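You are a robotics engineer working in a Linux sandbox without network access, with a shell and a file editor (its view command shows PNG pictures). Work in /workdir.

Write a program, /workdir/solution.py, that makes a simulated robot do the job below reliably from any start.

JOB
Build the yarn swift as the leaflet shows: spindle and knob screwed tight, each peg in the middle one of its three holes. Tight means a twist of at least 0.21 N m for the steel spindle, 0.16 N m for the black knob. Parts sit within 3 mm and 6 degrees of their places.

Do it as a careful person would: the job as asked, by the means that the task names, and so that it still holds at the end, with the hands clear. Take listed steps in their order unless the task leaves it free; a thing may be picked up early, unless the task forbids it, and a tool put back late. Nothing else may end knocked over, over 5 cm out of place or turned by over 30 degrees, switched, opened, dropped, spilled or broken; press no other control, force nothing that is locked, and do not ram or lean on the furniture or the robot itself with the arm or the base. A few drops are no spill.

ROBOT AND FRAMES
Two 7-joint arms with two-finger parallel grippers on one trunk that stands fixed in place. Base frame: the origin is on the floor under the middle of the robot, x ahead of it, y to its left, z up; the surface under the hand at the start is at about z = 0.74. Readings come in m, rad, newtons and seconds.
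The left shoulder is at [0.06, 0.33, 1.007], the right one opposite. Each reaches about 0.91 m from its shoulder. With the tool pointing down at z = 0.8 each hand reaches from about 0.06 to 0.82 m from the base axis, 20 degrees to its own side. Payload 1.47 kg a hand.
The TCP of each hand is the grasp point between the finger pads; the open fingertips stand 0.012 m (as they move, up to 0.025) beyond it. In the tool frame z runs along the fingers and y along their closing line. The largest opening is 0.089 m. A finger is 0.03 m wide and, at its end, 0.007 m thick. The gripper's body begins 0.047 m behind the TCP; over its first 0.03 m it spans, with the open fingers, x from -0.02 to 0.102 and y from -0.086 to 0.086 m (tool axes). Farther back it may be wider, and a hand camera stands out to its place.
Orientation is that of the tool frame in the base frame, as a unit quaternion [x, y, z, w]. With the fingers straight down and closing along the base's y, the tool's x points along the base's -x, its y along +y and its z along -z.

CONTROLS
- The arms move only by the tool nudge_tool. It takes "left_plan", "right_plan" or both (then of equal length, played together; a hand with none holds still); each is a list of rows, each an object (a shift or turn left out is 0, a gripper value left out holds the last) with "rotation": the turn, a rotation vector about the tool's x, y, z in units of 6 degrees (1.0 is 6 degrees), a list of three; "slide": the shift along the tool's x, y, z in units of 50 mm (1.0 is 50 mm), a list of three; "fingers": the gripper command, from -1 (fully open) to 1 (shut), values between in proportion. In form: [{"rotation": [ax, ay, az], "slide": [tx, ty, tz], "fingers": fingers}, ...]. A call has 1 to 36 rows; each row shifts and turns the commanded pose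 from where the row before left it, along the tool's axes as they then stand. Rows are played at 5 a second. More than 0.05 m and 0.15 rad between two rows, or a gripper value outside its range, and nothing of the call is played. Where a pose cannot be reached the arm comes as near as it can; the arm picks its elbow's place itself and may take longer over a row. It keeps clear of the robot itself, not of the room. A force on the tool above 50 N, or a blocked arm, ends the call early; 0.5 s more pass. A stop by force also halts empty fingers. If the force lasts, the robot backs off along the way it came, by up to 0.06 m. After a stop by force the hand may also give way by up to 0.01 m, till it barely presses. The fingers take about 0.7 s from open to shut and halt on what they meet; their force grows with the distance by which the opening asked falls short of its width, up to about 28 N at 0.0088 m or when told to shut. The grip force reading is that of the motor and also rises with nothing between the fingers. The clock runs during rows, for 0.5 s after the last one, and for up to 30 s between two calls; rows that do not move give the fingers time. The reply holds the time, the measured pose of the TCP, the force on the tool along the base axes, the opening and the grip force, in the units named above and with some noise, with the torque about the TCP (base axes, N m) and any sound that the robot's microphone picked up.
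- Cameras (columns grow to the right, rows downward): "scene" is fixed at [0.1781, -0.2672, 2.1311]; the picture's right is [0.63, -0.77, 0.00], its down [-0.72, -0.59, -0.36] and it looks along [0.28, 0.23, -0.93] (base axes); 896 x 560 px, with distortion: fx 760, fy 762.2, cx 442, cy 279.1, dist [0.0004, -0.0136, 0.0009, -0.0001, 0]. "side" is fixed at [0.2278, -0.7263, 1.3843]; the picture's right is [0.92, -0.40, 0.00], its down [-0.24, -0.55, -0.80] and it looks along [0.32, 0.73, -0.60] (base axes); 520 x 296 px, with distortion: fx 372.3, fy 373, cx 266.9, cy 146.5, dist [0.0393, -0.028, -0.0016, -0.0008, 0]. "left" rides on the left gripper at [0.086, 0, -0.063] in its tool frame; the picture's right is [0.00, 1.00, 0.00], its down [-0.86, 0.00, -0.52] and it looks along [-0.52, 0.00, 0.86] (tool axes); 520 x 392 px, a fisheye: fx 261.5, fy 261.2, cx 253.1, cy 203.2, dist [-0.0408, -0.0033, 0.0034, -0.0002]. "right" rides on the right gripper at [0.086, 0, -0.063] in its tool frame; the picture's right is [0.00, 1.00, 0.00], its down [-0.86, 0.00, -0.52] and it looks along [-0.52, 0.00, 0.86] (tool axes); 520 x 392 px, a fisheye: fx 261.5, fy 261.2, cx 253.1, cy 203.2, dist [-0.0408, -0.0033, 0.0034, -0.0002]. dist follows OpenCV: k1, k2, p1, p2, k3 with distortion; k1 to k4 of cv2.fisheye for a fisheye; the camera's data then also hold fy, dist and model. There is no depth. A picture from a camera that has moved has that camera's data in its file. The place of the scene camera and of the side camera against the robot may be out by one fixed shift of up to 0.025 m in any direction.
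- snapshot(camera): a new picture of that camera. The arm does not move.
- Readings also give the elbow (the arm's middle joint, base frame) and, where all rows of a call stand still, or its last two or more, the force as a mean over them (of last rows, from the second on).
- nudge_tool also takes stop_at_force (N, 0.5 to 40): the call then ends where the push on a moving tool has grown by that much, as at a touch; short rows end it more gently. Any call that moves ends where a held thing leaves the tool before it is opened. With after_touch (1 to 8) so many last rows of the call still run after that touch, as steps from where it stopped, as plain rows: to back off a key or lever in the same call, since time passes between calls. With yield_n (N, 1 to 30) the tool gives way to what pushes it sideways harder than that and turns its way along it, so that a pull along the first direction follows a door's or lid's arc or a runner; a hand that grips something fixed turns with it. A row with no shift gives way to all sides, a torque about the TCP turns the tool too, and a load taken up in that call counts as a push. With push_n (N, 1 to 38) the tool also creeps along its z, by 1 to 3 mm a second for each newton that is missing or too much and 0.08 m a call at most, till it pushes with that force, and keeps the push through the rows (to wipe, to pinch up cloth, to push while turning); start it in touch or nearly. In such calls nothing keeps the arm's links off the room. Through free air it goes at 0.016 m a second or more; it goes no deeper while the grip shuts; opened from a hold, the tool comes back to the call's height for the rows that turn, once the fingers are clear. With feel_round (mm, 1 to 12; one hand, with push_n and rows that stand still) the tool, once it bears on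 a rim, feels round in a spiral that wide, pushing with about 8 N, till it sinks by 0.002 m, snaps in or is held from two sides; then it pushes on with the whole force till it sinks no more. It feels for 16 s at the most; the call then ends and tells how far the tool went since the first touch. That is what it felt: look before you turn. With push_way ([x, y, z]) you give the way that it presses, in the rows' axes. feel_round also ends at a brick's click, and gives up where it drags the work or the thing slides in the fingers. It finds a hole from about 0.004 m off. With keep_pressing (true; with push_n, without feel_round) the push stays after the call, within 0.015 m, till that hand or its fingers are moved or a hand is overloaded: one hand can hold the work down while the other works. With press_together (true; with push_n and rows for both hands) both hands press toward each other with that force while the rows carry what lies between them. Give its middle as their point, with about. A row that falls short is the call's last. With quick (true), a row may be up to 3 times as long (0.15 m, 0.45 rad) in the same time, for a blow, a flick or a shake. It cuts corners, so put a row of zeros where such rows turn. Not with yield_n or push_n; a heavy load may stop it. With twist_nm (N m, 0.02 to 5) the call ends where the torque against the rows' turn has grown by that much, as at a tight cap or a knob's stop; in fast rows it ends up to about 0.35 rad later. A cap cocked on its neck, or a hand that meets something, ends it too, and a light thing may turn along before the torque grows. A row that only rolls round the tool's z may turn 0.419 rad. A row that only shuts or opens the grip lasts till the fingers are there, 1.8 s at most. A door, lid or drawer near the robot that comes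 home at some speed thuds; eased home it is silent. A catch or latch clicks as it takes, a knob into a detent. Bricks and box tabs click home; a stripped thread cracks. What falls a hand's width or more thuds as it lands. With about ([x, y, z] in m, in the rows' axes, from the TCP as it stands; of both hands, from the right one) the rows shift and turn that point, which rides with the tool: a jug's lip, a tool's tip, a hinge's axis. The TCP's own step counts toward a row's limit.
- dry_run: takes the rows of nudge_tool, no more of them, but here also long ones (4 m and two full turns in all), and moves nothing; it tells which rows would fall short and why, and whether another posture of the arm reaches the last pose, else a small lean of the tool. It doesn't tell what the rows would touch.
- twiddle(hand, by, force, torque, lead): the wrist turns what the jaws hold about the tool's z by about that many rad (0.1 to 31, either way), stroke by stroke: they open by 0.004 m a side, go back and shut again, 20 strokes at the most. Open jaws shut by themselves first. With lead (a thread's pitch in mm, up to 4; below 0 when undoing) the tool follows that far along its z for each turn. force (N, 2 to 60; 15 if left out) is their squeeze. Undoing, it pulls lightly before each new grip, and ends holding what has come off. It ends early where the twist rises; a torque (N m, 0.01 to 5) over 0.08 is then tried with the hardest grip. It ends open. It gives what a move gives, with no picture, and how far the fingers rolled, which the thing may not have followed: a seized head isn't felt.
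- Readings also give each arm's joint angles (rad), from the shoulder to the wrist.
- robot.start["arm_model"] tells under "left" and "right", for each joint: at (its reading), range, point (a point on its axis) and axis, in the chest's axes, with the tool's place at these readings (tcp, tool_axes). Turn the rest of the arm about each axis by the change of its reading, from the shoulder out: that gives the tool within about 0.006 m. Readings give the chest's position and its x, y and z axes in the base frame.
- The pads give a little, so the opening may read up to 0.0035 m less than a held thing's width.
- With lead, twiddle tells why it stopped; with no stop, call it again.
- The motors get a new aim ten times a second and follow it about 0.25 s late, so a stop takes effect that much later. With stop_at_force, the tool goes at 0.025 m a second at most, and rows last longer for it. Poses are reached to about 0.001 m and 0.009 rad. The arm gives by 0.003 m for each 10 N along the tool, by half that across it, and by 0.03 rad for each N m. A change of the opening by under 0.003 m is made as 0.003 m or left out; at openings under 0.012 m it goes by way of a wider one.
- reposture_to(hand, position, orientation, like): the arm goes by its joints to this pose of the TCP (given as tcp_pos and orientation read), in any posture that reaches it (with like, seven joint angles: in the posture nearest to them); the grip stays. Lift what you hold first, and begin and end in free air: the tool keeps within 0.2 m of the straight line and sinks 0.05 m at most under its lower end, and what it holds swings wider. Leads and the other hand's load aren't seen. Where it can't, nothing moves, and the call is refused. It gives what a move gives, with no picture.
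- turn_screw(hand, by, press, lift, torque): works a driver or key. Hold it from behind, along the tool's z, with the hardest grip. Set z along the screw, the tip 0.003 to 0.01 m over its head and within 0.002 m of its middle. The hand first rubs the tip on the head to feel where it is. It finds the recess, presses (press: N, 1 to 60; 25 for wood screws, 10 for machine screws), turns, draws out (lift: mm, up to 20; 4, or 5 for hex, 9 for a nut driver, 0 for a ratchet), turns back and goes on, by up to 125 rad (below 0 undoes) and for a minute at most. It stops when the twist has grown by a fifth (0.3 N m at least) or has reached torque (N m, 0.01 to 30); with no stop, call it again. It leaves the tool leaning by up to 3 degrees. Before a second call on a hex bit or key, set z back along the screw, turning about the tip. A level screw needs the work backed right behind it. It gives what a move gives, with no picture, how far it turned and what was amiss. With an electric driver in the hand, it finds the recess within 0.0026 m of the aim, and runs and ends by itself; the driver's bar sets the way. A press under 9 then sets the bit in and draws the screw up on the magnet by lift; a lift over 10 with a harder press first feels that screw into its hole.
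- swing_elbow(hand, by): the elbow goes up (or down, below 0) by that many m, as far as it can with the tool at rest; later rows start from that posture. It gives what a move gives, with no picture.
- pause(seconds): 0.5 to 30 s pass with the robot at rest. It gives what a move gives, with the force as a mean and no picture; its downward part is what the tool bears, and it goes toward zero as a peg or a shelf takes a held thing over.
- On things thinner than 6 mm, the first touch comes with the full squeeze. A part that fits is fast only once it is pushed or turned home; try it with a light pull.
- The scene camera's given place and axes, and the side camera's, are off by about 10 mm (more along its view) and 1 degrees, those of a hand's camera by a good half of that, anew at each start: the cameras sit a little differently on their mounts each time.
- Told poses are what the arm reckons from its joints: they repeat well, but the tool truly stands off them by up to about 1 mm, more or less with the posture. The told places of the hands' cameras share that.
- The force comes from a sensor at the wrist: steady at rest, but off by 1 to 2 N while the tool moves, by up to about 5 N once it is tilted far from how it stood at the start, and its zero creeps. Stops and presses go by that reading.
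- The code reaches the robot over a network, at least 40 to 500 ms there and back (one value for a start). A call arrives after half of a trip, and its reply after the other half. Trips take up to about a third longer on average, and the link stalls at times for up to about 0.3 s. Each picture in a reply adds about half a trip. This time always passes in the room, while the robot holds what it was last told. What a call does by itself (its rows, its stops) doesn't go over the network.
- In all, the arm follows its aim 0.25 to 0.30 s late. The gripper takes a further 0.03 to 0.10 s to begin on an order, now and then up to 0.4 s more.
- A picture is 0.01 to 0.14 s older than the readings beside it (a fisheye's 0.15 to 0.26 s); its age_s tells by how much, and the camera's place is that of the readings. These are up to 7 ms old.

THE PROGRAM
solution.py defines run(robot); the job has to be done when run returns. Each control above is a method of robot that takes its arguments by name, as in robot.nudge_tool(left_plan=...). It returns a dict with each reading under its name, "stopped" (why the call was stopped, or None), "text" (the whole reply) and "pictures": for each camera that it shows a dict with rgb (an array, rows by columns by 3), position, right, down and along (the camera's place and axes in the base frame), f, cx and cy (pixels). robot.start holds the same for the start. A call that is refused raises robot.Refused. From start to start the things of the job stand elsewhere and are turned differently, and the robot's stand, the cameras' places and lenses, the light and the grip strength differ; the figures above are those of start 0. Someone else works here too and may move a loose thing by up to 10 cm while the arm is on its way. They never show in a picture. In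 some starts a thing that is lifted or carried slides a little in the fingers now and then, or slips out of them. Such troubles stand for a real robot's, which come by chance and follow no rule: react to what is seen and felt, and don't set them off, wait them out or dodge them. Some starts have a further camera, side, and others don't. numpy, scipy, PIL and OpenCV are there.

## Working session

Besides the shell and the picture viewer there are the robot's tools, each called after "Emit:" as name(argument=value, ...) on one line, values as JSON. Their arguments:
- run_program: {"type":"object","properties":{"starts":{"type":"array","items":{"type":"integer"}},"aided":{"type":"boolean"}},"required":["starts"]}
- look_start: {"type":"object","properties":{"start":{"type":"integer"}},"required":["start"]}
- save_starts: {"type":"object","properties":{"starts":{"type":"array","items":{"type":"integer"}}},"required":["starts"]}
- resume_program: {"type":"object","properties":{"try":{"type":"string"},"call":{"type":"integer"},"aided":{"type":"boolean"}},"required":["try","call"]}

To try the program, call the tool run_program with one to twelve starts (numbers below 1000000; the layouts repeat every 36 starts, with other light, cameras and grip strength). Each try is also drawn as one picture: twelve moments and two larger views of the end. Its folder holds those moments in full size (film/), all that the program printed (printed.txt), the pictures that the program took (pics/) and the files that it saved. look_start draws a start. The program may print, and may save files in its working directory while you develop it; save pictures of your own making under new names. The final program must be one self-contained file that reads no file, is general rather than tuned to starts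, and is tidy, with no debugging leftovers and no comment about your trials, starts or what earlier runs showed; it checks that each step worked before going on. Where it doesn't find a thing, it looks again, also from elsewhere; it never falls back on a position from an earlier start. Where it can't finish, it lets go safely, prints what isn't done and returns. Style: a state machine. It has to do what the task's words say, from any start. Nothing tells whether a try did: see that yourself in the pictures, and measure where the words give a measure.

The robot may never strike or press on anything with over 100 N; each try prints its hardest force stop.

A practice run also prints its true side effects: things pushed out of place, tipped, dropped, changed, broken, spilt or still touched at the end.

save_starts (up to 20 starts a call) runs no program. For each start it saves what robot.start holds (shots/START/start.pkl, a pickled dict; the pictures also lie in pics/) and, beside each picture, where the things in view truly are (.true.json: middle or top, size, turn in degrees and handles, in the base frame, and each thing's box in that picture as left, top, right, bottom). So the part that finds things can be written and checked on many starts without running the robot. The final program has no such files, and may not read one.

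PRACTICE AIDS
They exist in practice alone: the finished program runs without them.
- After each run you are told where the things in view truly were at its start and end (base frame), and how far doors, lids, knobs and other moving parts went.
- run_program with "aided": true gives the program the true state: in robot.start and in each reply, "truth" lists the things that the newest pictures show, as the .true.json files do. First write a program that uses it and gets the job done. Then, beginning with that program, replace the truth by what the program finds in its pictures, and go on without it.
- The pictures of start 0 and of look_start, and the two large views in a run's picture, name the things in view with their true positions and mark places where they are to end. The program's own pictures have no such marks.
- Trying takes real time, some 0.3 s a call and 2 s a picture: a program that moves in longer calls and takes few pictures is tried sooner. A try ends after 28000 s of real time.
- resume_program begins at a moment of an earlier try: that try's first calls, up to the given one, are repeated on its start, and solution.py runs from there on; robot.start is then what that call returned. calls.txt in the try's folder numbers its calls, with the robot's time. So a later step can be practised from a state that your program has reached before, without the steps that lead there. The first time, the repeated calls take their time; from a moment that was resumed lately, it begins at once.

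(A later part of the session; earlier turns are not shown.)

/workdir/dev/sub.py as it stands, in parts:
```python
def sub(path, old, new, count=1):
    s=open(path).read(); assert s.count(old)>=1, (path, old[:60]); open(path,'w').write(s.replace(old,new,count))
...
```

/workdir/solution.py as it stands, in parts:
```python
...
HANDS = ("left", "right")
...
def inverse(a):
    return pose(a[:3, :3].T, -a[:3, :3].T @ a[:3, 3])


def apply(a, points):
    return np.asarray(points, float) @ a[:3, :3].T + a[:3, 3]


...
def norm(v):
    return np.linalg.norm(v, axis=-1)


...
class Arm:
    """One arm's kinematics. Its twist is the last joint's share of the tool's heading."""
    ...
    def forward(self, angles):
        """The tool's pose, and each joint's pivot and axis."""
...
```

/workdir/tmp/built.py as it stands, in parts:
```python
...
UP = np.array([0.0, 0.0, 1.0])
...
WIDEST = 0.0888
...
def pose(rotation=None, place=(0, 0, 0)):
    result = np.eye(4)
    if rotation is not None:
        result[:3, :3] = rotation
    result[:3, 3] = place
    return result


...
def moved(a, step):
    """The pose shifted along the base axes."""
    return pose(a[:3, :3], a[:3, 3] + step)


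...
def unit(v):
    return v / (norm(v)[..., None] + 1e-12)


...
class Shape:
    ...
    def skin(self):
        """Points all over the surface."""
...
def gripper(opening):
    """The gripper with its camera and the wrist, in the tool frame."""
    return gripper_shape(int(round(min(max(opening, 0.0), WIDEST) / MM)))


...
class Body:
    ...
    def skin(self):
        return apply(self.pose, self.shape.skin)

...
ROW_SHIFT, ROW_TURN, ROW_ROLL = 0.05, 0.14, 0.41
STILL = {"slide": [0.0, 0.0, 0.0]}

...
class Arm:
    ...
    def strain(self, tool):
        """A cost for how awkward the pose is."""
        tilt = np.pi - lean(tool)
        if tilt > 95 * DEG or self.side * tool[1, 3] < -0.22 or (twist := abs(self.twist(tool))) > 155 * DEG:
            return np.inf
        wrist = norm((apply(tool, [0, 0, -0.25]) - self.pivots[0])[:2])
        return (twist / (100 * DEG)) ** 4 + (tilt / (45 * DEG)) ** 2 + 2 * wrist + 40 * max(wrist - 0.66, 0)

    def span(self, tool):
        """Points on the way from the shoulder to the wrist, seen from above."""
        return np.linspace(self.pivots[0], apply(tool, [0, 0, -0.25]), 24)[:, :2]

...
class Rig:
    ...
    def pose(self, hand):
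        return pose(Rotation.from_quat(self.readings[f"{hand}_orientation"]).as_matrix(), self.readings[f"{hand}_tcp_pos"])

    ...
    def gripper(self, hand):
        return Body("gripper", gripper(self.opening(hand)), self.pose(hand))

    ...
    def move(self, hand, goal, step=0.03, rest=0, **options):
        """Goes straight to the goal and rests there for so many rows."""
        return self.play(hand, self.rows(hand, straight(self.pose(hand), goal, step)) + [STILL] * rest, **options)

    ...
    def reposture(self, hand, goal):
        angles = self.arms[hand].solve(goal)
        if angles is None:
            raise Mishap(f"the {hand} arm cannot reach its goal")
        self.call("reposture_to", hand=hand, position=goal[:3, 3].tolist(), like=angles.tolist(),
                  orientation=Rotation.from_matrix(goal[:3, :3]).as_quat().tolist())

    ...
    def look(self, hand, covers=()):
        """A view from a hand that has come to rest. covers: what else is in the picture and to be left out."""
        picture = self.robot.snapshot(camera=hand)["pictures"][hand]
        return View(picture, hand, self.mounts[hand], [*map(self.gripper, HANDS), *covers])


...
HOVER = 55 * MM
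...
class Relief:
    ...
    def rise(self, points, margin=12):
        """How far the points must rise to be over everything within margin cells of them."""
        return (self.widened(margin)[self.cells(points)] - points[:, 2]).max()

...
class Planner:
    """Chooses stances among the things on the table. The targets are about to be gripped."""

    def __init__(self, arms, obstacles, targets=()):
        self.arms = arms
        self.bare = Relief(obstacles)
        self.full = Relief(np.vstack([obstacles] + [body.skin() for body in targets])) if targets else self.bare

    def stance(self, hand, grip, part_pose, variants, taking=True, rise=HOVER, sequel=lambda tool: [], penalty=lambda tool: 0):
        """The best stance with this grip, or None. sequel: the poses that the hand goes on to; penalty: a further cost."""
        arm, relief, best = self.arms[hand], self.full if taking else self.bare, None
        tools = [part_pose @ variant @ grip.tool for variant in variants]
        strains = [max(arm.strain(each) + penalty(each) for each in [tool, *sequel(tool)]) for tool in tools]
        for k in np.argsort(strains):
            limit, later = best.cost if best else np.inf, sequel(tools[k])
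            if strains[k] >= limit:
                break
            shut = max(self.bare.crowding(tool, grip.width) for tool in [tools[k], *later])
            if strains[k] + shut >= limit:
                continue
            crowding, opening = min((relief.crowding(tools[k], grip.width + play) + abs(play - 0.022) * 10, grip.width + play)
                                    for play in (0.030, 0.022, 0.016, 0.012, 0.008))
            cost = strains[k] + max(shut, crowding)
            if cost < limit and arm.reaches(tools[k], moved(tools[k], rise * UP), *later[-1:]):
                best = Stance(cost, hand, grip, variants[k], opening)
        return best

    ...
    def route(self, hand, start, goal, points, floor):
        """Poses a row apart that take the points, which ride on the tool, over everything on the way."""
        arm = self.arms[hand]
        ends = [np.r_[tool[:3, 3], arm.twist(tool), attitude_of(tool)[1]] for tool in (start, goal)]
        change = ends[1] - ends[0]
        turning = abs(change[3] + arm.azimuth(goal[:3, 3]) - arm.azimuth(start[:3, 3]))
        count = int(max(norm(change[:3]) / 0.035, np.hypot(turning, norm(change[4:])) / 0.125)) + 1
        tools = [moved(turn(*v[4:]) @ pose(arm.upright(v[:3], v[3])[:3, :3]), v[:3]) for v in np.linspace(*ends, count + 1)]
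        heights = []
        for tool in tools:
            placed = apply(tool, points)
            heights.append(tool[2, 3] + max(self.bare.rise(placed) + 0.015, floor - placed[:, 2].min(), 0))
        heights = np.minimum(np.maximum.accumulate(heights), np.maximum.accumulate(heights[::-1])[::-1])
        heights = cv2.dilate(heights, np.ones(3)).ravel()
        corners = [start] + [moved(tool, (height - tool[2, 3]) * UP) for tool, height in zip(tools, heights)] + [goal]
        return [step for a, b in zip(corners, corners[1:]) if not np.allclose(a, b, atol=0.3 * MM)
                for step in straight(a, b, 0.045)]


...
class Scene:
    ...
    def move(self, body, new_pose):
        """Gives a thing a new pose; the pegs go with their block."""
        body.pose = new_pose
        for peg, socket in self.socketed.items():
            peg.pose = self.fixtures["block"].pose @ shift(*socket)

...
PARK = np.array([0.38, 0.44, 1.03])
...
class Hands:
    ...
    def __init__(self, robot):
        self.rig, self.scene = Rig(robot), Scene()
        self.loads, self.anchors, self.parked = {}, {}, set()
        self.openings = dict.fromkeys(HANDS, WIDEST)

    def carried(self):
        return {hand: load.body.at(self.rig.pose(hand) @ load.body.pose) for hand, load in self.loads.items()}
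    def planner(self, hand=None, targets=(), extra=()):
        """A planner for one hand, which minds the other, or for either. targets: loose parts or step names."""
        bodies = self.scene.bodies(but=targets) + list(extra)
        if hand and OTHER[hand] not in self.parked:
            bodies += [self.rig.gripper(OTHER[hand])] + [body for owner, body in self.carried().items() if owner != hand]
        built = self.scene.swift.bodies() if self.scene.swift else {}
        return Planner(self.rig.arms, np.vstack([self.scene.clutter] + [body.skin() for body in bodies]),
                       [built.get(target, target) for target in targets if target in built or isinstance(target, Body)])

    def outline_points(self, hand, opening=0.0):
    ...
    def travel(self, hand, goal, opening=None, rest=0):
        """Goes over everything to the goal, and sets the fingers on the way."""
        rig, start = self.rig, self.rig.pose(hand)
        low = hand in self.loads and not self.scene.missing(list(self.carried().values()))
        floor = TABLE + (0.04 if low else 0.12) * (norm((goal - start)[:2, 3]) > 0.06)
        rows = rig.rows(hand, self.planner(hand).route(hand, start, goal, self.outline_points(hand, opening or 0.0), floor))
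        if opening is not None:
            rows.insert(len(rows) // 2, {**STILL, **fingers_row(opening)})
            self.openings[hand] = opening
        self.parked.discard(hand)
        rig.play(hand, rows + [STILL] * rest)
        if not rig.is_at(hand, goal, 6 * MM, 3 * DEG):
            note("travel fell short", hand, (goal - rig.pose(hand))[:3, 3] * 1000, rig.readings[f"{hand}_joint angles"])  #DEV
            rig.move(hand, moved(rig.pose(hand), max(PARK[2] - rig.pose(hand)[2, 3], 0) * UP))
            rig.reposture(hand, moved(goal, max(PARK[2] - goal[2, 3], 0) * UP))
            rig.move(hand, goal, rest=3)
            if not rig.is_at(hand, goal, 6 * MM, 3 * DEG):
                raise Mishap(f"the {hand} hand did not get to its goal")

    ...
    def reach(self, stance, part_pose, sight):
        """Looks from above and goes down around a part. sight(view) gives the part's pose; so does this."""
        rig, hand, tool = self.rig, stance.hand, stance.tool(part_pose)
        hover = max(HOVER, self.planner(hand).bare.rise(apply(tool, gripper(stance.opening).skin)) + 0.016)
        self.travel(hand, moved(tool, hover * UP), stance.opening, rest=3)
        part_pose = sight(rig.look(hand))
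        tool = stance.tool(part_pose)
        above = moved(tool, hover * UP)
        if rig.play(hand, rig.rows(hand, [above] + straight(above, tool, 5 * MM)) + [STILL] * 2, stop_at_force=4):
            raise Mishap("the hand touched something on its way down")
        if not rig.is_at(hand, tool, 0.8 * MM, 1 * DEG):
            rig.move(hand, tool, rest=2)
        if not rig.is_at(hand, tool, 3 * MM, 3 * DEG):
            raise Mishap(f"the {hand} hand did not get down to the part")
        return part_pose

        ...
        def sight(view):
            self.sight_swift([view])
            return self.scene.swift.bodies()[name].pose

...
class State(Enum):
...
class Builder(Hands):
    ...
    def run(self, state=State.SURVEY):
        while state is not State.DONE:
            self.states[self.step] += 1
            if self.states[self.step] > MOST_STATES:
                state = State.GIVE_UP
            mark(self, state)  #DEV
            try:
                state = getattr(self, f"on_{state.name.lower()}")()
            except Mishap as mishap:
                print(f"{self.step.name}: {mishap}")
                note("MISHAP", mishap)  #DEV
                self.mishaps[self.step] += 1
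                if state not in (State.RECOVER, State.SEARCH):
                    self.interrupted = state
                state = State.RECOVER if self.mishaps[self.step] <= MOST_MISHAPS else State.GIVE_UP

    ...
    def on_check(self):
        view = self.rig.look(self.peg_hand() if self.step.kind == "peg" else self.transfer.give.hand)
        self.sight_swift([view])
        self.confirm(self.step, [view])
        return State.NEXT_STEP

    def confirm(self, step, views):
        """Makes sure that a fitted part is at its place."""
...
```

```bash
cd /workdir && cat src/e_scene.py
```

```text
# ---------------------------------------------------------------------------------------------
# The job and the table
# ---------------------------------------------------------------------------------------------

@dataclass(frozen=True)
class Step:
    """One part of the leaflet.

    home: the height of its underside when it is fitted; entry: that height where it first meets what
    takes it; drive: how much of the way is screwed or pressed; on: the part that takes it; along: the
    bar from which its angle is taken; torque: the twist at which it is tight.
    """
    name: str
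    kind: str
    home: float
    entry: float
    on: str = None
    along: str = "beech foot"
    angle: float = 0.0
    radius: float = 0.0
    drive: float = 0.0
    torque: float = 0.0


STEPS = [
    Step("beech foot", "beech foot", 0.0, 0.0),
    Step("walnut foot", "walnut foot", 0.0, 26 * MM, "beech foot", angle=90 * DEG),
    Step("spindle", "spindle", 5 * MM, 26 * MM, "walnut foot", drive=7 * MM, torque=0.21),
    Step("spacer", "spacer", 42 * MM, 113 * MM, "spindle"),
    Step("lower ring", "ring", 68 * MM, 113 * MM, "spindle"),
    Step("beech arm", "beech arm", 76 * MM, 113 * MM, "spindle", angle=45 * DEG),
    Step("walnut arm", "walnut arm", 76 * MM, 104 * MM, "spindle", "beech arm", 90 * DEG),
    Step("upper ring", "ring", 94 * MM, 113 * MM, "spindle"),
    Step("knob", "knob", 103 * MM, 113 * MM, "spindle", drive=8 * MM, torque=0.16),
    *(Step(f"peg {k + 1}", "peg", 79 * MM, 94 * MM, BARS[k % 2], BARS[k % 2], k // 2 * np.pi, PEG_RADIUS, 15 * MM)
      for k in range(4)),
]
STEP = {step.name: step for step in STEPS}
FEET_ROOM, ARMS_ROOM = 0.125, 0.19
SEARCH_ORDER = (*BARS, "block", "peg", "leaflet", "spacer", "ring", "knob", "spindle")


class Swift:
    """The swift as far as it is built: its centre, each bar's yaw, and how far each part is from home."""

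    def __init__(self, centre, yaw):
        self.centre, self.yaws, self.fitted, self.tight = centre, {"beech foot": yaw}, {}, set()
        self.lost = False

    def pending(self):
        return [step for step in STEPS if step not in self.fitted]

    def seat(self, step):
        yaw = self.yaws.get(step.kind, self.yaws.get(step.along, 0.0) + step.angle)
        return shift(*self.centre) @ turn(z=yaw) @ shift(step.radius, 0, step.home)

    def add(self, step, gap=0.0):
        if step.kind in BARS:
            self.yaws[step.kind] = bearing(self.seat(step)[:3, 0])
        self.fitted[step] = gap

    def bodies(self):
        return {step.name: part(step.kind, moved(self.seat(step), gap * UP)) for step, gap in self.fitted.items()}

    def spin(self, kinds, angle):
        for kind in set(kinds) & set(self.yaws):
            self.yaws[kind] += angle

    def likeliest_spin(self, kinds, views):
        """The turn of these bars at which the views show most of their wood."""
        angles, bodies = np.arange(-90, 90, 2) * DEG, self.bodies()
        covers = [bodies[kind] for kind in ARMS if kind in bodies and kind not in kinds]
        merit = -np.abs(angles)
        for body, view in itertools.product([bodies[kind] for kind in kinds], views):
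            skin = body.skin()
            top = skin[skin[:, 2] > skin[:, 2].max() - MM][::2]
            points = np.array([apply(turned_about(np.eye(4), self.centre, angle), top) for angle in angles])
            pixels = view.pixels(points)
            wood = sample(view.materials[body.shape.material] * view.open, pixels) * view.shows(pixels)
            for cover in covers:
                wood *= np.isinf(cover.cast(view.eye, unit(points - view.eye).reshape(-1, 3))).reshape(wood.shape)
            merit += wood.sum(1)
        return angles[merit.argmax()]

    def fit_cross(self, kinds, views, others):
        """The best fit of the arms or of the feet, which may have spun and shifted since they were seen."""
        def attempt(angle, reaches):
            first, *riders = [bodies[kind].at(turned_about(bodies[kind].pose, self.centre, angle)) for kind in kinds]
            return fit(first, views, others, LYING, reaches=(*reaches, 8, 5, 3, 3), riders=riders)

        bodies = self.bodies()
        others = others + [bodies[name] for name in bodies if name not in kinds]
        match = attempt(0.0, ())
        if match.share > 0.7:
            return match
        spin = self.likeliest_spin(kinds, views)
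        return max(match, attempt(spin, ()), attempt(spin, (22, 14)), key=lambda m: m.share)

    def locate(self, views, others):
        """Refits the swift to the views. True if they bear it out."""
        before, matches = (self.centre, dict(self.yaws)), []
        for kinds in filter(None, ([kind for kind in cross if STEP[kind] in self.fitted] for cross in (ARMS, FEET))):
            matches.append(match := self.fit_cross(kinds, views, others))
            note("cross", kinds[0], match.share, match.count, match.shown)  #DEV
            if match.share > 0.3 and match.count >= 12:
                self.spin(kinds, wrap(bearing(match.body.pose[:3, 0]) - self.yaws[kinds[0]]))
            if good := list(filter(None, matches)):
                self.centre = np.r_[np.average([m.body.place[:2] for m in good], 0, [m.count for m in good]), TABLE]
        if not any(matches) or any(match.refuted for match in matches):
            self.centre, self.yaws = before
            return False
        for kind in (kind for kind in BARS if STEP[kind] in self.fitted):
            bodies = self.bodies()
            if match := fit(bodies[kind], views, others + list(bodies.values()), (1, 1, 0, 0, 0, 1.5), reaches=(5, 3, 3)):
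                self.yaws[kind] = bearing(match.body.pose[:3, 0])
        return True

    def search(self, views, others):
        """Looks for the swift around its last place; True if it is found."""
        close, before = nearest(views, self.centre, 4), self.centre
        if self.locate(close, others):
            return True
        top = STEP["beech arm" if STEP["beech arm"] in self.fitted else "beech foot"]
        for guess in candidates(top.kind, np.eye(4), views, others, around(before, 0.32), TABLE + top.home, 4):
            self.centre = guess[:3, 3] - top.home * UP
            if self.locate(nearest(views, self.centre, 4), others):
                return True
        self.centre = before
        return False

    def recover(self, views, others):
        """Finds the lost swift again, if need be without the bar that was fitted last."""
        self.lost = not self.search(views, others)
        last = list(self.fitted)[-1]
        if self.lost and last.kind in BARS:
            gap = self.fitted.pop(last)
            if self.fitted and not self.search(views, others):
                self.fitted[last] = gap
            else:
                self.lost = False


class Scene:
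    """All that is known to be on the table."""

    def __init__(self):
        self.loose, self.socketed, self.fixtures = [], {}, {}
        self.clutter = np.zeros((0, 3))
        self.area = self.swift = None

    def around_swift(self):
        return self.loose + list(self.fixtures.values())

    def bodies(self, but=()):
        """Everything but the given loose parts and the fitted parts of the given names."""
        built = self.swift.bodies() if self.swift else {}
        return [body for body in self.around_swift() if body not in but] + [built[name] for name in built if name not in but]

    def move(self, body, new_pose):
        """Gives a thing a new pose; the pegs go with their block."""
        body.pose = new_pose
        for peg, socket in self.socketed.items():
            peg.pose = self.fixtures["block"].pose @ shift(*socket)

    def remove(self, body):
        """Forgets a loose part, or the block with the pegs in it."""
        if body.kind == "block":
            del self.fixtures["block"]
            for peg in list(self.socketed):
                self.remove(peg)
        else:
            self.loose.remove(body)
            self.socketed.pop(body, None)

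    def avoid(self, body):
        """Keeps the place of this body free from now on."""
        self.clutter = np.vstack([self.clutter, body.skin()])

    def missing(self, carried):
        """The kinds of thing whose place is not known, one entry for each."""
        wanted = Counter(["block", "leaflet"] + [step.kind for step in (self.swift.pending() if self.swift else STEPS)])
        wanted -= Counter(body.kind for body in self.around_swift() + carried)
        return ["swift"] * bool(self.swift and self.swift.lost) + sorted(wanted.elements(), key=SEARCH_ORDER.index)

    def take_stock(self, views, carried):
        """Brings the scene up to date with the views. Gives the kinds that are still missing."""
        if self.swift and self.swift.lost:
            self.swift.recover(views, self.around_swift())
        for body in [body for body in self.around_swift() if body.kind != "leaflet"]:
            if body in self.around_swift():
                self.verify(body, nearest(views, body.middle, 4, 0.45))
        for kind in self.missing(carried):
            if kind != "swift":
                self.find(kind, views)
        return self.missing(carried)

    def verify(self, body, views):
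        """Refits a thing, or forgets it if it is gone."""
        match = fit(body, views, self.bodies(), STANDING if body in self.socketed else LYING, reaches=(5, 4, 3, 3))
        if match.refuted:
            note("gone", body.kind, match.share, match.shown)  #DEV
            self.remove(body)
        elif match and body not in self.socketed:
            self.move(body, match.body.pose)

    def find(self, kind, views):
        """Searches for one missing thing and adds it to the scene."""
        known, block = self.bodies(), self.fixtures.get("block")
        if kind in ("block", "leaflet"):
            if found := (search_block if kind == "block" else search_leaflet)(views, known):
                self.fixtures[kind] = found
            return
        if kind == "peg" and block:
            sockets = [socket for socket in PEG_SOCKETS if socket not in self.socketed.values()]
            pegs = [part(kind, block.pose @ shift(*socket)) for socket in sockets]
            shares = [fit(peg, nearest(views, peg.middle, 5), known, STANDING, reaches=(4, 3)).share for peg in pegs]
            if max(shares, default=0) > 0.35:
                self.loose.append(pegs[np.argmax(shares)])
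                self.socketed[self.loose[-1]] = sockets[np.argmax(shares)]
                return
        found = (kind == "spindle" and block and search_spindle_at(block, views, known)
                 or search(kind, ATTITUDES[kind][:1], views, known)
                 or self.search_seats(kind, views, known)
                 or search(kind, ATTITUDES[kind][1:], views, known))
        note("find", kind, found and found.middle * 1000, found and np.degrees(lean(found.pose)))  #DEV
        if found:
            self.loose.append(found)

    def search_seats(self, kind, views, known):
        """A part that has come to rest at, or over, its seat in the swift, or None."""
        steps = [step for step in self.swift.pending()[:4] if step.kind == kind] if self.swift else []
        notch = SHAPES[kind].middle[2] if kind in BARS else 0.0
        guesses = [part(kind, moved(self.swift.seat(step), height * UP))
                   for step in steps for height in {0.0, notch, step.drive, step.entry - step.home}]
        return best_of([fit(guess, nearest(views, guess.middle, 4), known, (1, 1, 2, 2, 2, 3)) for guess in guesses], self.loose)

    def distance(self, body, place):
        """How near the part comes to the upright line through a place."""
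        return norm((body.skin() - place)[:, :2]).min()

    def parts_for(self, step):
        """The loose parts that suit a step: those out of their sockets first, then the nearest."""
        return sorted((body for body in self.loose if body.kind == step.kind),
                      key=lambda body: (body in self.socketed, self.distance(body, self.swift.centre)))

    def neighbours(self, body):
        """The parts that lie close beside one, the closest first."""
        gaps = {other: -overlap(body, other) for other in self.loose if other is not body and other not in self.socketed}
        return sorted((other for other in gaps if gaps[other] < 0.025), key=gaps.get)

    def seated(self, step):
        """A part that is taken for loose but lies at the step's seat, or None."""
        seat = part(step.kind, self.swift.seat(step))
        return next((body for body in self.loose if body.kind == step.kind and seat.distance(body.skin()).max() < 3 * MM), None)

    def in_the_way(self, swift, step):
        """The loose parts that must be moved before this step."""
        if STEPS.index(step) > STEPS.index(STEP["beech arm"]):
            return []
        room = ARMS_ROOM if step.kind == "beech arm" else FEET_ROOM
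        seat = part("beech foot", swift.seat(STEPS[0]))
        return [body for body in self.loose if body.kind not in (step.kind, "peg") and
                (overlap(seat, body) > -0.03 if body.kind == "walnut foot" else self.distance(body, swift.centre) < room)]

    def lay_out(self, views):
        """Notes what else stands on the table, and chooses the site.

        The table is taken to reach as far as the parts lie, and on the left as far as anything stands.
        """
        self.clutter = search_clutter(views, self.bodies())
        points = np.vstack([body.skin()[:, :2] for body in self.loose + [self.fixtures["block"]]])
        self.area = np.array([points.min(0) + [0.0, 0.015], points.max(0)])
        self.area[1, 1] = self.clutter[:, 1].max(initial=self.area[1, 1])
        self.swift = self.choose_site()
        note("site", self.swift.centre, np.degrees(self.swift.yaws["beech foot"]))  #DEV

    def choose_site(self):
        """The swift at a place that both hands reach well and that takes the least clearing."""
        foot = next(body for body in self.loose if body.kind == "beech foot")
        grid = np.mgrid[0.42:0.621:0.01, -0.16:0.161:0.01, TABLE:TABLE + 0.5].reshape(3, -1).T
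        places = np.vstack([grid, foot.place])

        def distances(points):
            return cKDTree(points[:, :2]).query(places[:, :2])[0]

        costs = norm((places[:, :2] - [0.52, -0.02]) / [0.10, 0.13]) ** 2 + np.r_[np.ones(len(grid)), 0]
        costs[-1] += 100 * ((places[-1] < grid.min(0)) | (places[-1] > grid.max(0)))[:2].any()
        costs += 30 * np.maximum(self.area[0] + 0.1 - places[:, :2], 0).sum(1)
        for body in self.fixtures.values():
            costs += 100 * np.maximum((0.15 if body.kind == "block" else 0.24) - distances(body.skin()), 0)
        rings = []
        for body in self.loose:
            away = distances(body.skin())
            if body.kind == "peg":
                costs += 100 * np.maximum(0.20 - away, 0) + 10 * np.maximum(0.23 - away, 0)
            elif body.kind == "ring":
                rings.append(away)
            elif not body.kind.endswith("foot"):
                room = ARMS_ROOM if body.kind in ("walnut arm", "knob") else FEET_ROOM
                costs += (away < room + 0.004) * (1.5 if body.kind in BARS else 1.0)
            elif body is not foot:
                costs[:-1] += 1.2 * (away[:-1] < 0.07)
        costs += (np.sort(rings, 0) < np.array([[FEET_ROOM], [ARMS_ROOM]]) + 0.004).sum(0)
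        if costs.argmin() == len(grid):
            return Swift(foot.place.copy(), bearing(foot.pose[:3, 0]))
        sites = [Swift(places[costs.argmin()], yaw * DEG) for yaw in (70, 160, 55, 145, 85, 175, 40, 130, 100, 10, 25, 115)]
        return min(sites, key=lambda swift: len(self.in_the_way(swift, STEPS[0])))
```

```bash
cd /workdir && cat > tmp/t60.py <<'E'
import sys, pickle, numpy as np
sys.path.insert(0,'/workdir')
import solution as S
from solution import *
start=pickle.load(open('shots/0/start.pkl','rb'))
for hand in HANDS:
    arm=Arm(start,hand)
    print(arm.limits.round(2).tolist())
    for q4 in (0.3,0.39,0.45,0.5,0.6):
        q=np.array([0,1.2,0,q4,0,1.5,0])
        tool,piv,ax=arm.forward(q)
        print(q4, [round(float(norm(apply(tool,[0,0,-d])-arm.pivots[0])),4) for d in (0.22,0.25,0.28)], apply(inverse(tool),piv[5]).round(4), norm(piv[5]-piv[1]).round(4), piv[0].round(3), piv[1].round(3))
E
python3 tmp/t60.py; grep -h "fell short\|!!" runs/029_start*/notes.txt runs/028_start*/notes.txt | grep -v "^ *2[0-9][0-9] " | cut -c1-200 | head -20; grep -h MISHAP runs/029_start*/notes.txt | sort | uniq -c | sort -rn | head -30
```

```text
[[-3.05, 3.05], [-2.02, 2.06], [-3.05, 3.05], [-0.05, 3.16], [-3.05, 3.05], [-1.66, 3.11], [-3.05, 3.05]]
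0.3 [0.7215, 0.7239, 0.7275] [-0.076   0.     -0.2468] 0.648 [0.06  0.33  1.007] [0.06  0.33  1.007]
0.39 [0.721, 0.7244, 0.7291] [-0.076   0.     -0.2468] 0.6488 [0.06  0.33  1.007] [0.06  0.33  1.007]
0.45 [0.7198, 0.724, 0.7294] [-0.076   0.     -0.2468] 0.6486 [0.06  0.33  1.007] [0.06  0.33  1.007]
0.5 [0.7184, 0.7232, 0.7292] [-0.076   0.     -0.2468] 0.648 [0.06  0.33  1.007] [0.06  0.33  1.007]
0.6 [0.7142, 0.7202, 0.7274] [-0.076   0.     -0.2468] 0.6456 [0.06  0.33  1.007] [0.06  0.33  1.007]
[[-3.05, 3.05], [-2.02, 2.06], [-3.05, 3.05], [-0.05, 3.16], [-3.05, 3.05], [-1.66, 3.11], [-3.05, 3.05]]
0.3 [0.7216, 0.724, 0.7275] [-0.076   0.     -0.2468] 0.6481 [ 0.06  -0.33   1.007] [ 0.06  -0.33   1.007]
0.39 [0.7211, 0.7245, 0.7292] [-0.076   0.     -0.2468] 0.6488 [ 0.06  -0.33   1.007] [ 0.06  -0.33   1.007]
0.45 [0.7199, 0.7241, 0.7295] [-0.076   0.     -0.2468] 0.6487 [ 0.06  -0.33   1.007] [ 0.06  -0.33   1.007]
0.5 [0.7185, 0.7233, 0.7293] [-0.076   0.     -0.2468] 0.648 [ 0.06  -0.33   1.007] [ 0.06  -0.33   1.007]
0.6 [0.7143, 0.7203, 0.7275] [-0.076   0.     -0.2468] 0.6456 [ 0.06  -0.33   1.007] [ 0.06  -0.33   1.007]
   197 !! right hand out of reach, approached as far as the arm can: row 18 (row 18: the arm is stretched; short by 0.009 m and 0.017 rad)
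   197 travel fell short right [6.5 7.3 -61.2] [0.37, 1.218, 0.319, 0.389, -0.297, 1.553, -0.799]
   198 !! right hand out of reach, approached as far as the arm can: row 1 (row 1: the arm is stretched; short by 0.02 m and 0.0 rad)
   199 !! right hand out of reach, approached as far as the arm can: row 2 (row 2: the arm is stretched; short by 0.006 m and 0.0 rad)
   431 !! heard: thud
      1    65 MISHAP the walnut foot is not where it was
      1    288 MISHAP the right arm cannot reach its goal
      1    278 MISHAP the right arm cannot reach its goal
      1    268 MISHAP the right arm cannot reach its goal
      1    258 MISHAP the right arm cannot reach its goal
      1    248 MISHAP the right arm cannot reach its goal
      1    238 MISHAP the right arm cannot reach its goal
      1    228 MISHAP the right arm cannot reach its goal
      1    218 MISHAP the right arm cannot reach its goal
      1    208 MISHAP the right arm cannot reach its goal
      1    198 MISHAP the right arm cannot reach its goal
      1    175 MISHAP the walnut arm is not where it was
```

```bash
cd /workdir && for r in runs/029_start{14,34,6,9,10,13,15}; do echo == $r; grep -E "gap|gauge|pull|touch|torque|t=.* (MOUNT|TIGHTEN)" $r/notes.txt | awk '{ if ($2 ~ /^t=/) printf "\n%s %s %s:", $3,$4,$5; else printf " %s=%s", $2, $3 }' | sed 's/MOUNT //; s/gap=/g/g; s/touch=/t/g; s/torque=/q/g' | tr '\n' '|' ; echo; done
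```

```text
== runs/029_start14
|beech foot:|walnut foot: g0.21|spindle : g0.23 pull=True|TIGHTEN spindle : q0.29 q0.29|spacer : g-0.09|lower ring: g-0.27|beech arm: g0.07|walnut arm: g0.01|upper ring: g-0.21|knob : g2.57 pull=True|TIGHTEN knob : q0.20 q0.29 q0.29|peg 2: g13.10 g5.90 t7.50 t3.10 t2.00 t2.10|peg 3: g13.10 g-1.30 t2.00 t1.90 t2.20 t2.00|peg 4: g13.10 g-1.30 t1.50 t1.40 t1.80 t1.90|peg 1: g13.60 g5.50 t7.90 t3.60 t2.40 t2.60 t2.00
== runs/029_start34
|beech foot:|walnut foot: g-0.10|spindle : g0.22 pull=True|TIGHTEN spindle : q0.29 q0.27|spacer : g-0.47|lower ring: g0.00|beech arm: g-0.02|walnut arm: g-0.60|upper ring: g-0.10|knob : g1.47 pull=True|TIGHTEN knob : q0.16 q0.29 q0.29|peg 2: g12.60 g-1.50 t0.00 t1.20 t1.30 t0.70|peg 3: g13.39 g7.79 t9.80 t2.90 t1.40 t1.40|peg 4: g13.52 g-0.58 t0.90 t0.80 t1.60 t1.30|peg 1: g13.60 g-0.70 t0.50 t1.50 t1.80 t1.50
== runs/029_start6
|beech foot:|walnut foot: g0.07|spindle : g13.60 g11.90 g-0.00 pull=True|TIGHTEN spindle : q0.29 q0.26|spacer : g0.27|lower ring: g0.04|beech arm: g-0.05|walnut arm: g-0.21|upper ring: g0.01|knob : g2.28 pull=True|TIGHTEN knob : q0.25 q0.29|peg 2: g12.69 g7.79 t10.10 t4.60 t2.70 t0.70|peg 3: g12.90 g-1.10 t1.20 t0.70 t1.30 t1.30|peg 4: g13.10 g7.30 t8.80 t5.50 t2.00 t1.20|peg 1: g13.00 g5.60 t7.50 t3.70 t1.80 t1.40
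== runs/029_start9
|beech foot:|walnut foot: g0.18|spindle : g0.40 pull=True|TIGHTEN spindle : q0.40 q0.37|spacer : g0.05|lower ring: g-0.22|beech arm: g-0.14|walnut arm: g-0.21|upper ring: g-0.40|knob : g-0.30 pull=True|TIGHTEN knob : q-0.00 q0.29 q0.29|peg 2: g12.70 g7.00 t9.30 t6.50 t2.80 t1.60|peg 3: g13.20 g6.00 t8.10 t3.80 t1.20 t1.50|peg 4: g13.60 g7.90 t10.00 t4.60 t2.40 t1.60|peg 1: g12.70 g-2.40 t1.30 t0.80 t1.50 t1.60
== runs/029_start10
|beech foot:|walnut foot: g0.51|spindle : g-0.50 pull=True|TIGHTEN spindle : q0.13 q0.29 q0.24|spacer : g-0.61|lower ring: g-0.44|beech arm: g-0.04|walnut arm: g0.11|upper ring: g18.62 g-0.38|knob : g1.77 pull=True|TIGHTEN knob : q0.27 q0.29|peg 2: g13.00 g-1.20 t1.10 t1.20 t1.80 t1.80|peg 3: g12.30 g6.10 t9.90 t6.90 t4.10 t1.90|peg 4: g12.60 g-1.40 t2.10 t1.60 t2.40 t1.70|peg 1: g13.00 g-1.30 t2.20 t1.60 t2.40 t2.20
== runs/029_start13
|beech foot:|walnut foot: g-0.38|spindle : g-1.08 pull=True|TIGHTEN spindle : q0.29 q0.29|spacer : g0.05|lower ring: g0.39|beech arm: g-0.21|walnut arm: g-0.48|upper ring: g-0.01|knob : g2.19 pull=True|TIGHTEN knob : q0.29 q0.29|peg 1: g13.50 g-1.00 t-0.40 t0.40|peg 2: g12.40 g7.20 t8.50 t5.40 t2.00 t0.40|peg 3: g13.70 g6.30 t7.40 t3.90 t0.40|peg 4: g13.10 g7.10 t8.00 t3.20 t0.50
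== runs/029_start15
|beech foot:|walnut foot: g0.02|spindle : g0.56 pull=True|TIGHTEN spindle : q0.23 q0.29 q0.39|spacer : g0.79|lower ring: g-0.14|beech arm: g-0.58|walnut arm: g-0.56|upper ring: g-0.52|knob : g2.37 pull=True|TIGHTEN knob : q0.20 q0.29 q0.29|peg 2: g13.09 g-1.71 t0.90 t0.40|peg 3: g13.20 g-0.70 t0.90 t0.50|peg 4: g13.20 g-0.30 t1.00 t0.60 t1.30 t1.10|peg 1: g13.68 g7.28 t9.20 t4.70 t1.60 t1.60
```

```bash
cd /workdir && grep -l "heard" runs/029_start*/notes.txt runs/028_start*/notes.txt; grep -B8 -A6 "heard" runs/029_start*/notes.txt | cut -c1-200 | head -50; cat dev/build.py; cat dev/sub.py
```

```text
runs/028_start20/notes.txt
"""build.py final | dev [extra.py] | resume RUN CALL [extra.py]"""
import sys,glob,re,pickle,zlib,base64
src=''.join(open(f).read() for f in sorted(glob.glob('/workdir/src/[a-z]_*.py')))
mode=sys.argv[1]
if mode=='final': out=''.join(l for l in src.splitlines(True) if not l.rstrip().endswith('#DEV'))
else:
    out=src+open('/workdir/dev/devtail.py').read(); rest=sys.argv[2:]
    if mode=='resume':
        start,log,marks=pickle.load(open(f'/workdir/runs/{rest[0]}/log.pkl','rb'))
        n,state,blob=[m for m in marks if m[0]==int(rest[1])][0]
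        first={k:start[k] for k in ('arm_model','chest axes','chest position')}; first['pictures']={h:{k:v for k,v in start['pictures'][h].items() if k!='rgb'} for h in ('left','right')}
        out+='\nDEV["resume"]=%r\n'%base64.b64encode(zlib.compress(pickle.dumps((first,state,blob)))); rest=rest[2:]; calls=open(f'/workdir/runs/{sys.argv[2]}/calls.txt').read().splitlines(); print('resume at',n,state,'-> call',n+len(calls)-len(log))
    for f in rest: out+='\n'+open(f).read()
open('/workdir/solution.py','w').write(out); compile(out,'solution.py','exec'); print(len(out.splitlines()),'lines')
def sub(path, old, new, count=1):
    s=open(path).read(); assert s.count(old)>=1, (path, old[:60]); open(path,'w').write(s.replace(old,new,count))
def between(path, a, b, new):
    """replace from the line starting with a up to (not incl.) b"""
    s=open(path).read(); i=s.index(a); j=s.index(b,i+1) if b else len(s); open(path,'w').write(s[:i]+new+s[j:])
G,V,A,P,S,K,M=['/workdir/src/'+n for n in ('a_geometry.py','b_vision.py','c_arms.py','d_plan.py','e_scene.py','f_skills.py','g_machine.py')]
```

```bash
cd /workdir && cp -r src tmp/src_ctx8 && cat > tmp/p5.py <<'E'
import sys; sys.path.insert(0,'/workdir/dev')
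from sub import *
sub(A,'STILL = {"slide"','WRIST, WRIST_CRANK, ARM_LENGTH = np.array([0, 0, -0.247]), 0.076, 0.645\nSTILL = {"slide"')
sub(A,'wrist = norm((apply(tool, [0, 0, -0.25]) - self.pivots[0])[:2])','wrist = norm((apply(tool, WRIST) - self.pivots[0])[:2])')
sub(A,'apply(tool, [0, 0, -0.25]), 24)','apply(tool, WRIST), 24)')
sub(A,'''    def span(self, tool):''','''    def drawn_in(self, tool):
        """The pose, brought toward the shoulder if the arm is too short for it."""
        way = apply(tool, WRIST) - self.pivots[0]
        excess = np.hypot(norm(np.cross(way, tool[:3, 2])) - WRIST_CRANK, way @ tool[:3, 2]) - ARM_LENGTH
        return moved(tool, -1.1 * max(excess, 0) * unit(way * [1, 1, 0]))

    def span(self, tool):''')
sub(P,'''        corners = [start] + [moved(tool, (height - tool[2, 3]) * UP) for tool, height in zip(tools, heights)] + [goal]
''','''        corners = [start, *(arm.drawn_in(moved(tool, (height - tool[2, 3]) * UP)) for tool, height in zip(tools, heights)), goal]
''')
sub(P,'''    """Chooses stances among the things on the table. The targets are about to be gripped."""

    def __init__(self, arms, obstacles, targets=()):
        self.arms = arms
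''','''    """Chooses stances among the things on the table.

    The targets are about to be gripped. failures: how often each hand and grip has led to a mishap.
    """

    def __init__(self, arms, obstacles, targets, failures):
        self.arms, self.failures = arms, failures
''')
sub(P,'''        strains = [max(arm.strain(each) + penalty(each) for each in [tool, *sequel(tool)]) for tool in tools]
''','''        doubt = 3 * max(self.failures[hand, grip] - 1, 0)
        strains = [doubt + max(arm.strain(each) + penalty(each) for each in [tool, *sequel(tool)]) for tool in tools]
''')
sub(K,'''        self.openings = dict.fromkeys(HANDS, WIDEST)
''','''        self.openings = dict.fromkeys(HANDS, WIDEST)
        self.attempt, self.failures = None, Counter()
''')
sub(K,'''        return Planner(self.rig.arms, np.vstack([self.scene.clutter] + [body.skin() for body in bodies]),
                       [built.get(target, target) for target in targets if target in built or isinstance(target, Body)])
''','''        targets = [built.get(target, target) for target in targets if target in built or isinstance(target, Body)]
        return Planner(self.rig.arms, np.vstack([self.scene.clutter] + [body.skin() for body in bodies]), targets, self.failures)
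''')
sub(K,'''            rig.move(hand, moved(rig.pose(hand), max(PARK[2] - rig.pose(hand)[2, 3], 0) * UP))
            rig.reposture(hand, moved(goal, max(PARK[2] - goal[2, 3], 0) * UP))
''','''            here, there = (rig.arms[hand].drawn_in(moved(tool, max(PARK[2] - tool[2, 3], 0) * UP)) for tool in (rig.pose(hand), goal))
            rig.move(hand, here)
            rig.reposture(hand, there)
''')
sub(K,'''        rig, hand, tool = self.rig, stance.hand, stance.tool(part_pose)
        hover = max(HOVER, self.planner(hand).bare.rise(apply(tool, gripper(stance.opening).skin)) + 0.016)
        self.travel(hand, moved(tool, hover * UP), stance.opening, rest=3)
        part_pose = sight(rig.look(hand))
        tool = stance.tool(part_pose)
        above = moved(tool, hover * UP)
''','''        rig, hand, tool = self.rig, stance.hand, stance.tool(part_pose)
        self.attempt = hand, stance.grip
        hover = max(HOVER, self.planner(hand).bare.rise(apply(tool, gripper(stance.opening).skin)) + 0.016)
        self.travel(hand, rig.arms[hand].drawn_in(moved(tool, hover * UP)), stance.opening, rest=3)
        part_pose = sight(rig.look(hand))
        tool = stance.tool(part_pose)
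        above = rig.arms[hand].drawn_in(moved(tool, hover * UP))
''')
sub(M,'''                self.mishaps[self.step] += 1
''','''                self.mishaps[self.step] += 1
                self.failures[self.attempt] += 1
''')
sub(M,'''        self.confirm(self.step, [view])
        return State.NEXT_STEP
''','''        self.confirm(self.step, [view])
        self.failures.clear()
        return State.NEXT_STEP
''')
E
python3 tmp/p5.py && grep -n "Planner(" src/*.py dev/*.py tmp/t5*.py | head; python3 dev/build.py dev; cat dev/devtail.py; cat dev/plansim.py
```

```text
src/f_skills.py:52:        return Planner(self.rig.arms, np.vstack([self.scene.clutter] + [body.skin() for body in bodies]), targets, self.failures)
2582 lines


# ---- development wrapper (never in the final program) ----
import pickle, time, traceback, base64, zlib
DEV = {"log": [], "marks": [], "notes": [], "resume": None, "quiet": False, "hook": None}


def _fmt(v):
    if isinstance(v, (float, np.floating)): return "%.2f" % v
    if isinstance(v, np.ndarray): return "[" + " ".join("%.1f" % a if abs(a) >= 1 or a == 0 else "%.2f" % a for a in v.ravel()) + "]"
    return str(v)


def note(*a):
    DEV["notes"].append("   %d " % len(DEV["log"]) + " ".join(map(_fmt, a)))
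    if DEV.get("echo"): print(DEV["notes"][-1])


def truth_note(rig, body):
    """how far the estimate is from the truth (aided runs)"""
    if not DEV["log"]: return
    T = [t for t in DEV["log"][-1][2].get("truth", []) if "centre" in t and body.kind in t["name"] and (body.kind != "peg" or "block" not in t["name"])]
    if T:
        t = min(T, key=lambda t: norm(body.middle - t["centre"])); d = (body.middle - t["centre"]) * 1000
        if norm(d) > 1.6: note("  ERR", body.kind, d, "tilt", t["tilt"], np.degrees(lean(body.pose)))


def yaw_note(rig, hand):
    if "truth" not in rig.readings: return ""
    T = rig.robot.snapshot(camera=hand)["truth"]
    return " ".join("%s=%.0f" % (t["name"].split()[-1][:4], t["yaw"]) for t in T if any(k in t["name"] for k in ("spindle", "knob", "walnut foot")))


def _freeze(b):
    return pickle.dumps(_plain({k: v for k, v in vars(b).items() if k != "rig"} | {"mounts": b.rig.mounts}, {}))


def _plain(o, memo):
    if isinstance(o, Shape): return ("@shape", next(k for k, s in SHAPES.items() if s is o))
    if isinstance(o, Step): return ("@step", o.name)
    if isinstance(o, Enum): return ("@state", o.name)
    if isinstance(o, Counter): return ("@counter", [(_plain(k, memo), v) for k, v in o.items()])
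    if isinstance(o, dict): return ("@dict", [(_plain(k, memo), _plain(v, memo)) for k, v in o.items()])
    if isinstance(o, (list, set, tuple)): return ("@" + type(o).__name__, [_plain(v, memo) for v in o])
    if type(o).__name__ == "View": return None
    if hasattr(o, "__dict__"):
        if id(o) in memo: return ("@ref", memo[id(o)])
        memo[id(o)] = n = len(memo)
        return ("@obj", type(o).__name__, n, _plain(vars(o), memo))
    return o


def _thaw(o, memo):
    if not isinstance(o, tuple): return o
    t = o[0]
    if t == "@shape": return SHAPES[o[1]]
    if t == "@step": return STEP[o[1]]
    if t == "@state": return State[o[1]]
    if t == "@counter": return Counter({_thaw(k, memo): v for k, v in o[1]})
    if t == "@dict": return {_thaw(k, memo): _thaw(v, memo) for k, v in o[1]}
    if t == "@ref": return memo[o[1]]
    if t == "@obj":
        c = globals()[o[1]]
        x = memo[o[2]] = Scene() if c is Scene else object.__new__(c)
        vars(x).update(_thaw(o[3], memo)); return x
    return {"@list": list, "@set": set, "@tuple": tuple}[t](_thaw(v, memo) for v in o[1])


def mark(b, state):
    DEV["marks"].append((len(DEV["log"]), state.name, _freeze(b)))
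    if state is not State.NEXT_STEP:
        DEV["notes"].append("%d t=%.0f %s %s" % (len(DEV["log"]), b.rig.readings.get("time_s", 0), state.name, b.step.name))
        if DEV.get("echo"): print(DEV["notes"][-1])
    if DEV["hook"]: DEV["hook"](b, state)


def restore(robot, blob):
    b = Builder(robot); d = _thaw(pickle.loads(blob), {})
    b.rig.mounts = d.pop("mounts"); vars(b).update(d); return b


class Logger:
    def __init__(s, robot, start): s.robot, s.start, s.Refused = robot, start, robot.Refused
    def __getattr__(s, name):
        def f(**k):
            try: r = getattr(s.robot, name)(**k)
            except s.Refused as e:
                DEV["log"].append((name, k, str(e))); note("REFUSED", name, e); raise
            DEV["log"].append((name, k, r))
            for line in r["text"].split("\n"):
                if any(w in line for w in ("heard", "out of reach", "left the tool", "blocked", "fell short", "kept clear")): note("!!", line[:200])
            return r
        return f


def run(robot):
    t0 = time.time(); start = robot.start
    if DEV["resume"]:
        first, state, blob = pickle.loads(zlib.decompress(base64.b64decode(DEV["resume"])))
        start = {**first, **{k: v for k, v in start.items() if k != "pictures"}}
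    try:
        lg = Logger(robot, start)
        if DEV["resume"]:
            lg.start = {**start, **lg.pause(seconds=0.5), "pictures": first["pictures"]}
            b = restore(lg, blob)
            DEV.get("main", lambda b, s: b.run(s))(b, State[state])
        else: Builder(lg).run()
    except Exception:
        print(traceback.format_exc()[-700:])
    finally:
        print("calls", len(DEV["log"]), "real %.0f" % (time.time() - t0))
        open("notes.txt", "w").write("\n".join(DEV["notes"]) + "\n")
        pickle.dump((start, DEV["log"], DEV["marks"]), open("log.pkl", "wb"))
"""Kinematic dry run of the planner on the 36 true layouts (no vision, no physics)."""
from lib import *
import built, truth as TR
K14=pickle.load(open('/workdir/tmp/known014.pkl','rb'))
def scene_of(n):
    T=TR.truth(n); sc=Scene(); pegs=[np.array(t['centre']) for t in T if t['name']=='wooden peg']
    key='/workdir/runs/014_start%d'%n
    if key in K14:
        for k,p in K14[key]:
            if k in('block','leaflet'): sc.fixtures[k]=part(k,p)
            elif k!='peg': sc.loose.append(part(k,p))
    else:
        for t in T:
            k=NAMES.get(t['name'],t['name'])
            if k in SHAPES and k not in('peg','block','leaflet') and 'centre' in t:
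                c=t['centre']
                if k=='spindle':
                    p=turn(z=t['yaw']*DEG+np.pi/2)@resting(k,ATTITUDES[k][0]); p=moved(p,[c[0],c[1],TABLE])
                else: p=shift(c[0],c[1],TABLE)@turn(z=t['yaw']*DEG)
                sc.loose.append(part(k,p))
        y=[t['yaw'] for t in T if t['name']=='wooden peg'][0]*DEG; y=wrap(y,np.pi/2); c=np.mean(pegs,0)+0.025*level(y)
        sc.fixtures['block']=part('block',shift(c[0],c[1],TABLE)@turn(z=y))
        sp=[b for b in sc.loose if b.kind=='spindle']
        if sp and overlap(sp[0],sc.fixtures['block'])>0.002: sp[0].pose=turned_about(sp[0].pose,sp[0].middle,np.pi)
        sc.fixtures['leaflet']=part('leaflet',shift(max(0.79,max(b.skin()[:,0].max() for b in sc.loose if abs(b.middle[1])<0.3)+0.02),0,TABLE)@turn(y=LEAFLET_LEAN))
    sc.socketed={part('peg',np.eye(4)):s for s in PEG_SOCKETS}; sc.loose+=sc.socketed; sc.move(sc.fixtures['block'],sc.fixtures['block'].pose)
    pts=np.vstack([b.skin()[:,:2] for b in sc.loose+[sc.fixtures['block']]]); sc.area=np.array([pts.min(0)+[0,0.015],pts.max(0)]); sc.area[1,1]=max(sc.area[1,1],0.45)
    return sc
Swift.locate=lambda *a: True
class Fake:
    Refused=KeyError
    def __init__(s,n): s.start=TR.start(n)
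class Sim(Builder):
    def say(s,x): s.out.append(x)
    def lay_aside(s,body,t):
        s.scene.remove(body); s.scene.loose.append(body.at(t.give.variant)); s.say('ASIDE(%s %.1f g%.1f)'%(body.kind,t.cost,t.take.grip.cost))
    def pick(s,body,st):
        s.scene.remove(body)
        if body.kind=="spindle": s.say("g%d o%d c%.1f"%(GRIPS["spindle"].index(st.grip),st.opening*1000,st.cost))
    def hand_over(s,t): s.say('H%.2f'%t.meeting[2,3])
    def on_mount(s):
        t=s.transfer; s.say('%s:%s%.1f'%(''.join(w[:2] for w in s.step.name.split()),t.give.hand[0],t.cost))
        if s.step.kind=='peg':
            s.parked=set(HANDS); s.hold_arm(OTHER[t.give.hand])
        s.scene.swift.add(s.step); return State.DONE if s.step.name==STOP else State.NEXT_STEP
    def hold_swift(s,*a): pass
    def park(s,h): pass
    def tighten(s,*a): return 1.0
    def steady(s): pass
    def on_recover(s): s.say('FAILED'); return State.DONE
    def turn_about(s,*a,**k): return True
    def release(s,*a): pass
    def sight_swift(s,v): pass
    def on_inspect(s): return State.DONE
def simulate(n,edit=None):
    b=Sim(Fake(n)); b.out=[]; b.parked=set(HANDS); b.rig.look=lambda h:None; b.rig.readings=dict(b.rig.readings,stopped=None)
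    b.scene=scene_of(n); kinds=[x.kind for x in b.scene.loose]
    if len(kinds)<13: return print(n,'incomplete truth')
    b.scene.swift=b.scene.choose_site(); t0=time.time(); DEV['notes'].clear()
    if edit: edit(b)
    b.run(State.NEXT_STEP)
    extra=[' '.join(l.split()[1:]) .replace('tighten plan','T').replace('turn ','').replace(' arm','') for l in DEV['notes'] if 'tighten plan' in l or ' turn ' in l]
    print(n,b.scene.swift.centre[:2].round(2),' '.join(b.out),'|' ,'; '.join(extra) if VERB else '','%.0fs'%(time.time()-t0),flush=True)
VERB=False; import os; STOP=os.environ.get('STOP')
if __name__=='__main__':
    VERB=len(sys.argv)<6
    for n in map(int,sys.argv[1:]): simulate(n)grep: tmp/t5*.py: No such file or directory
```

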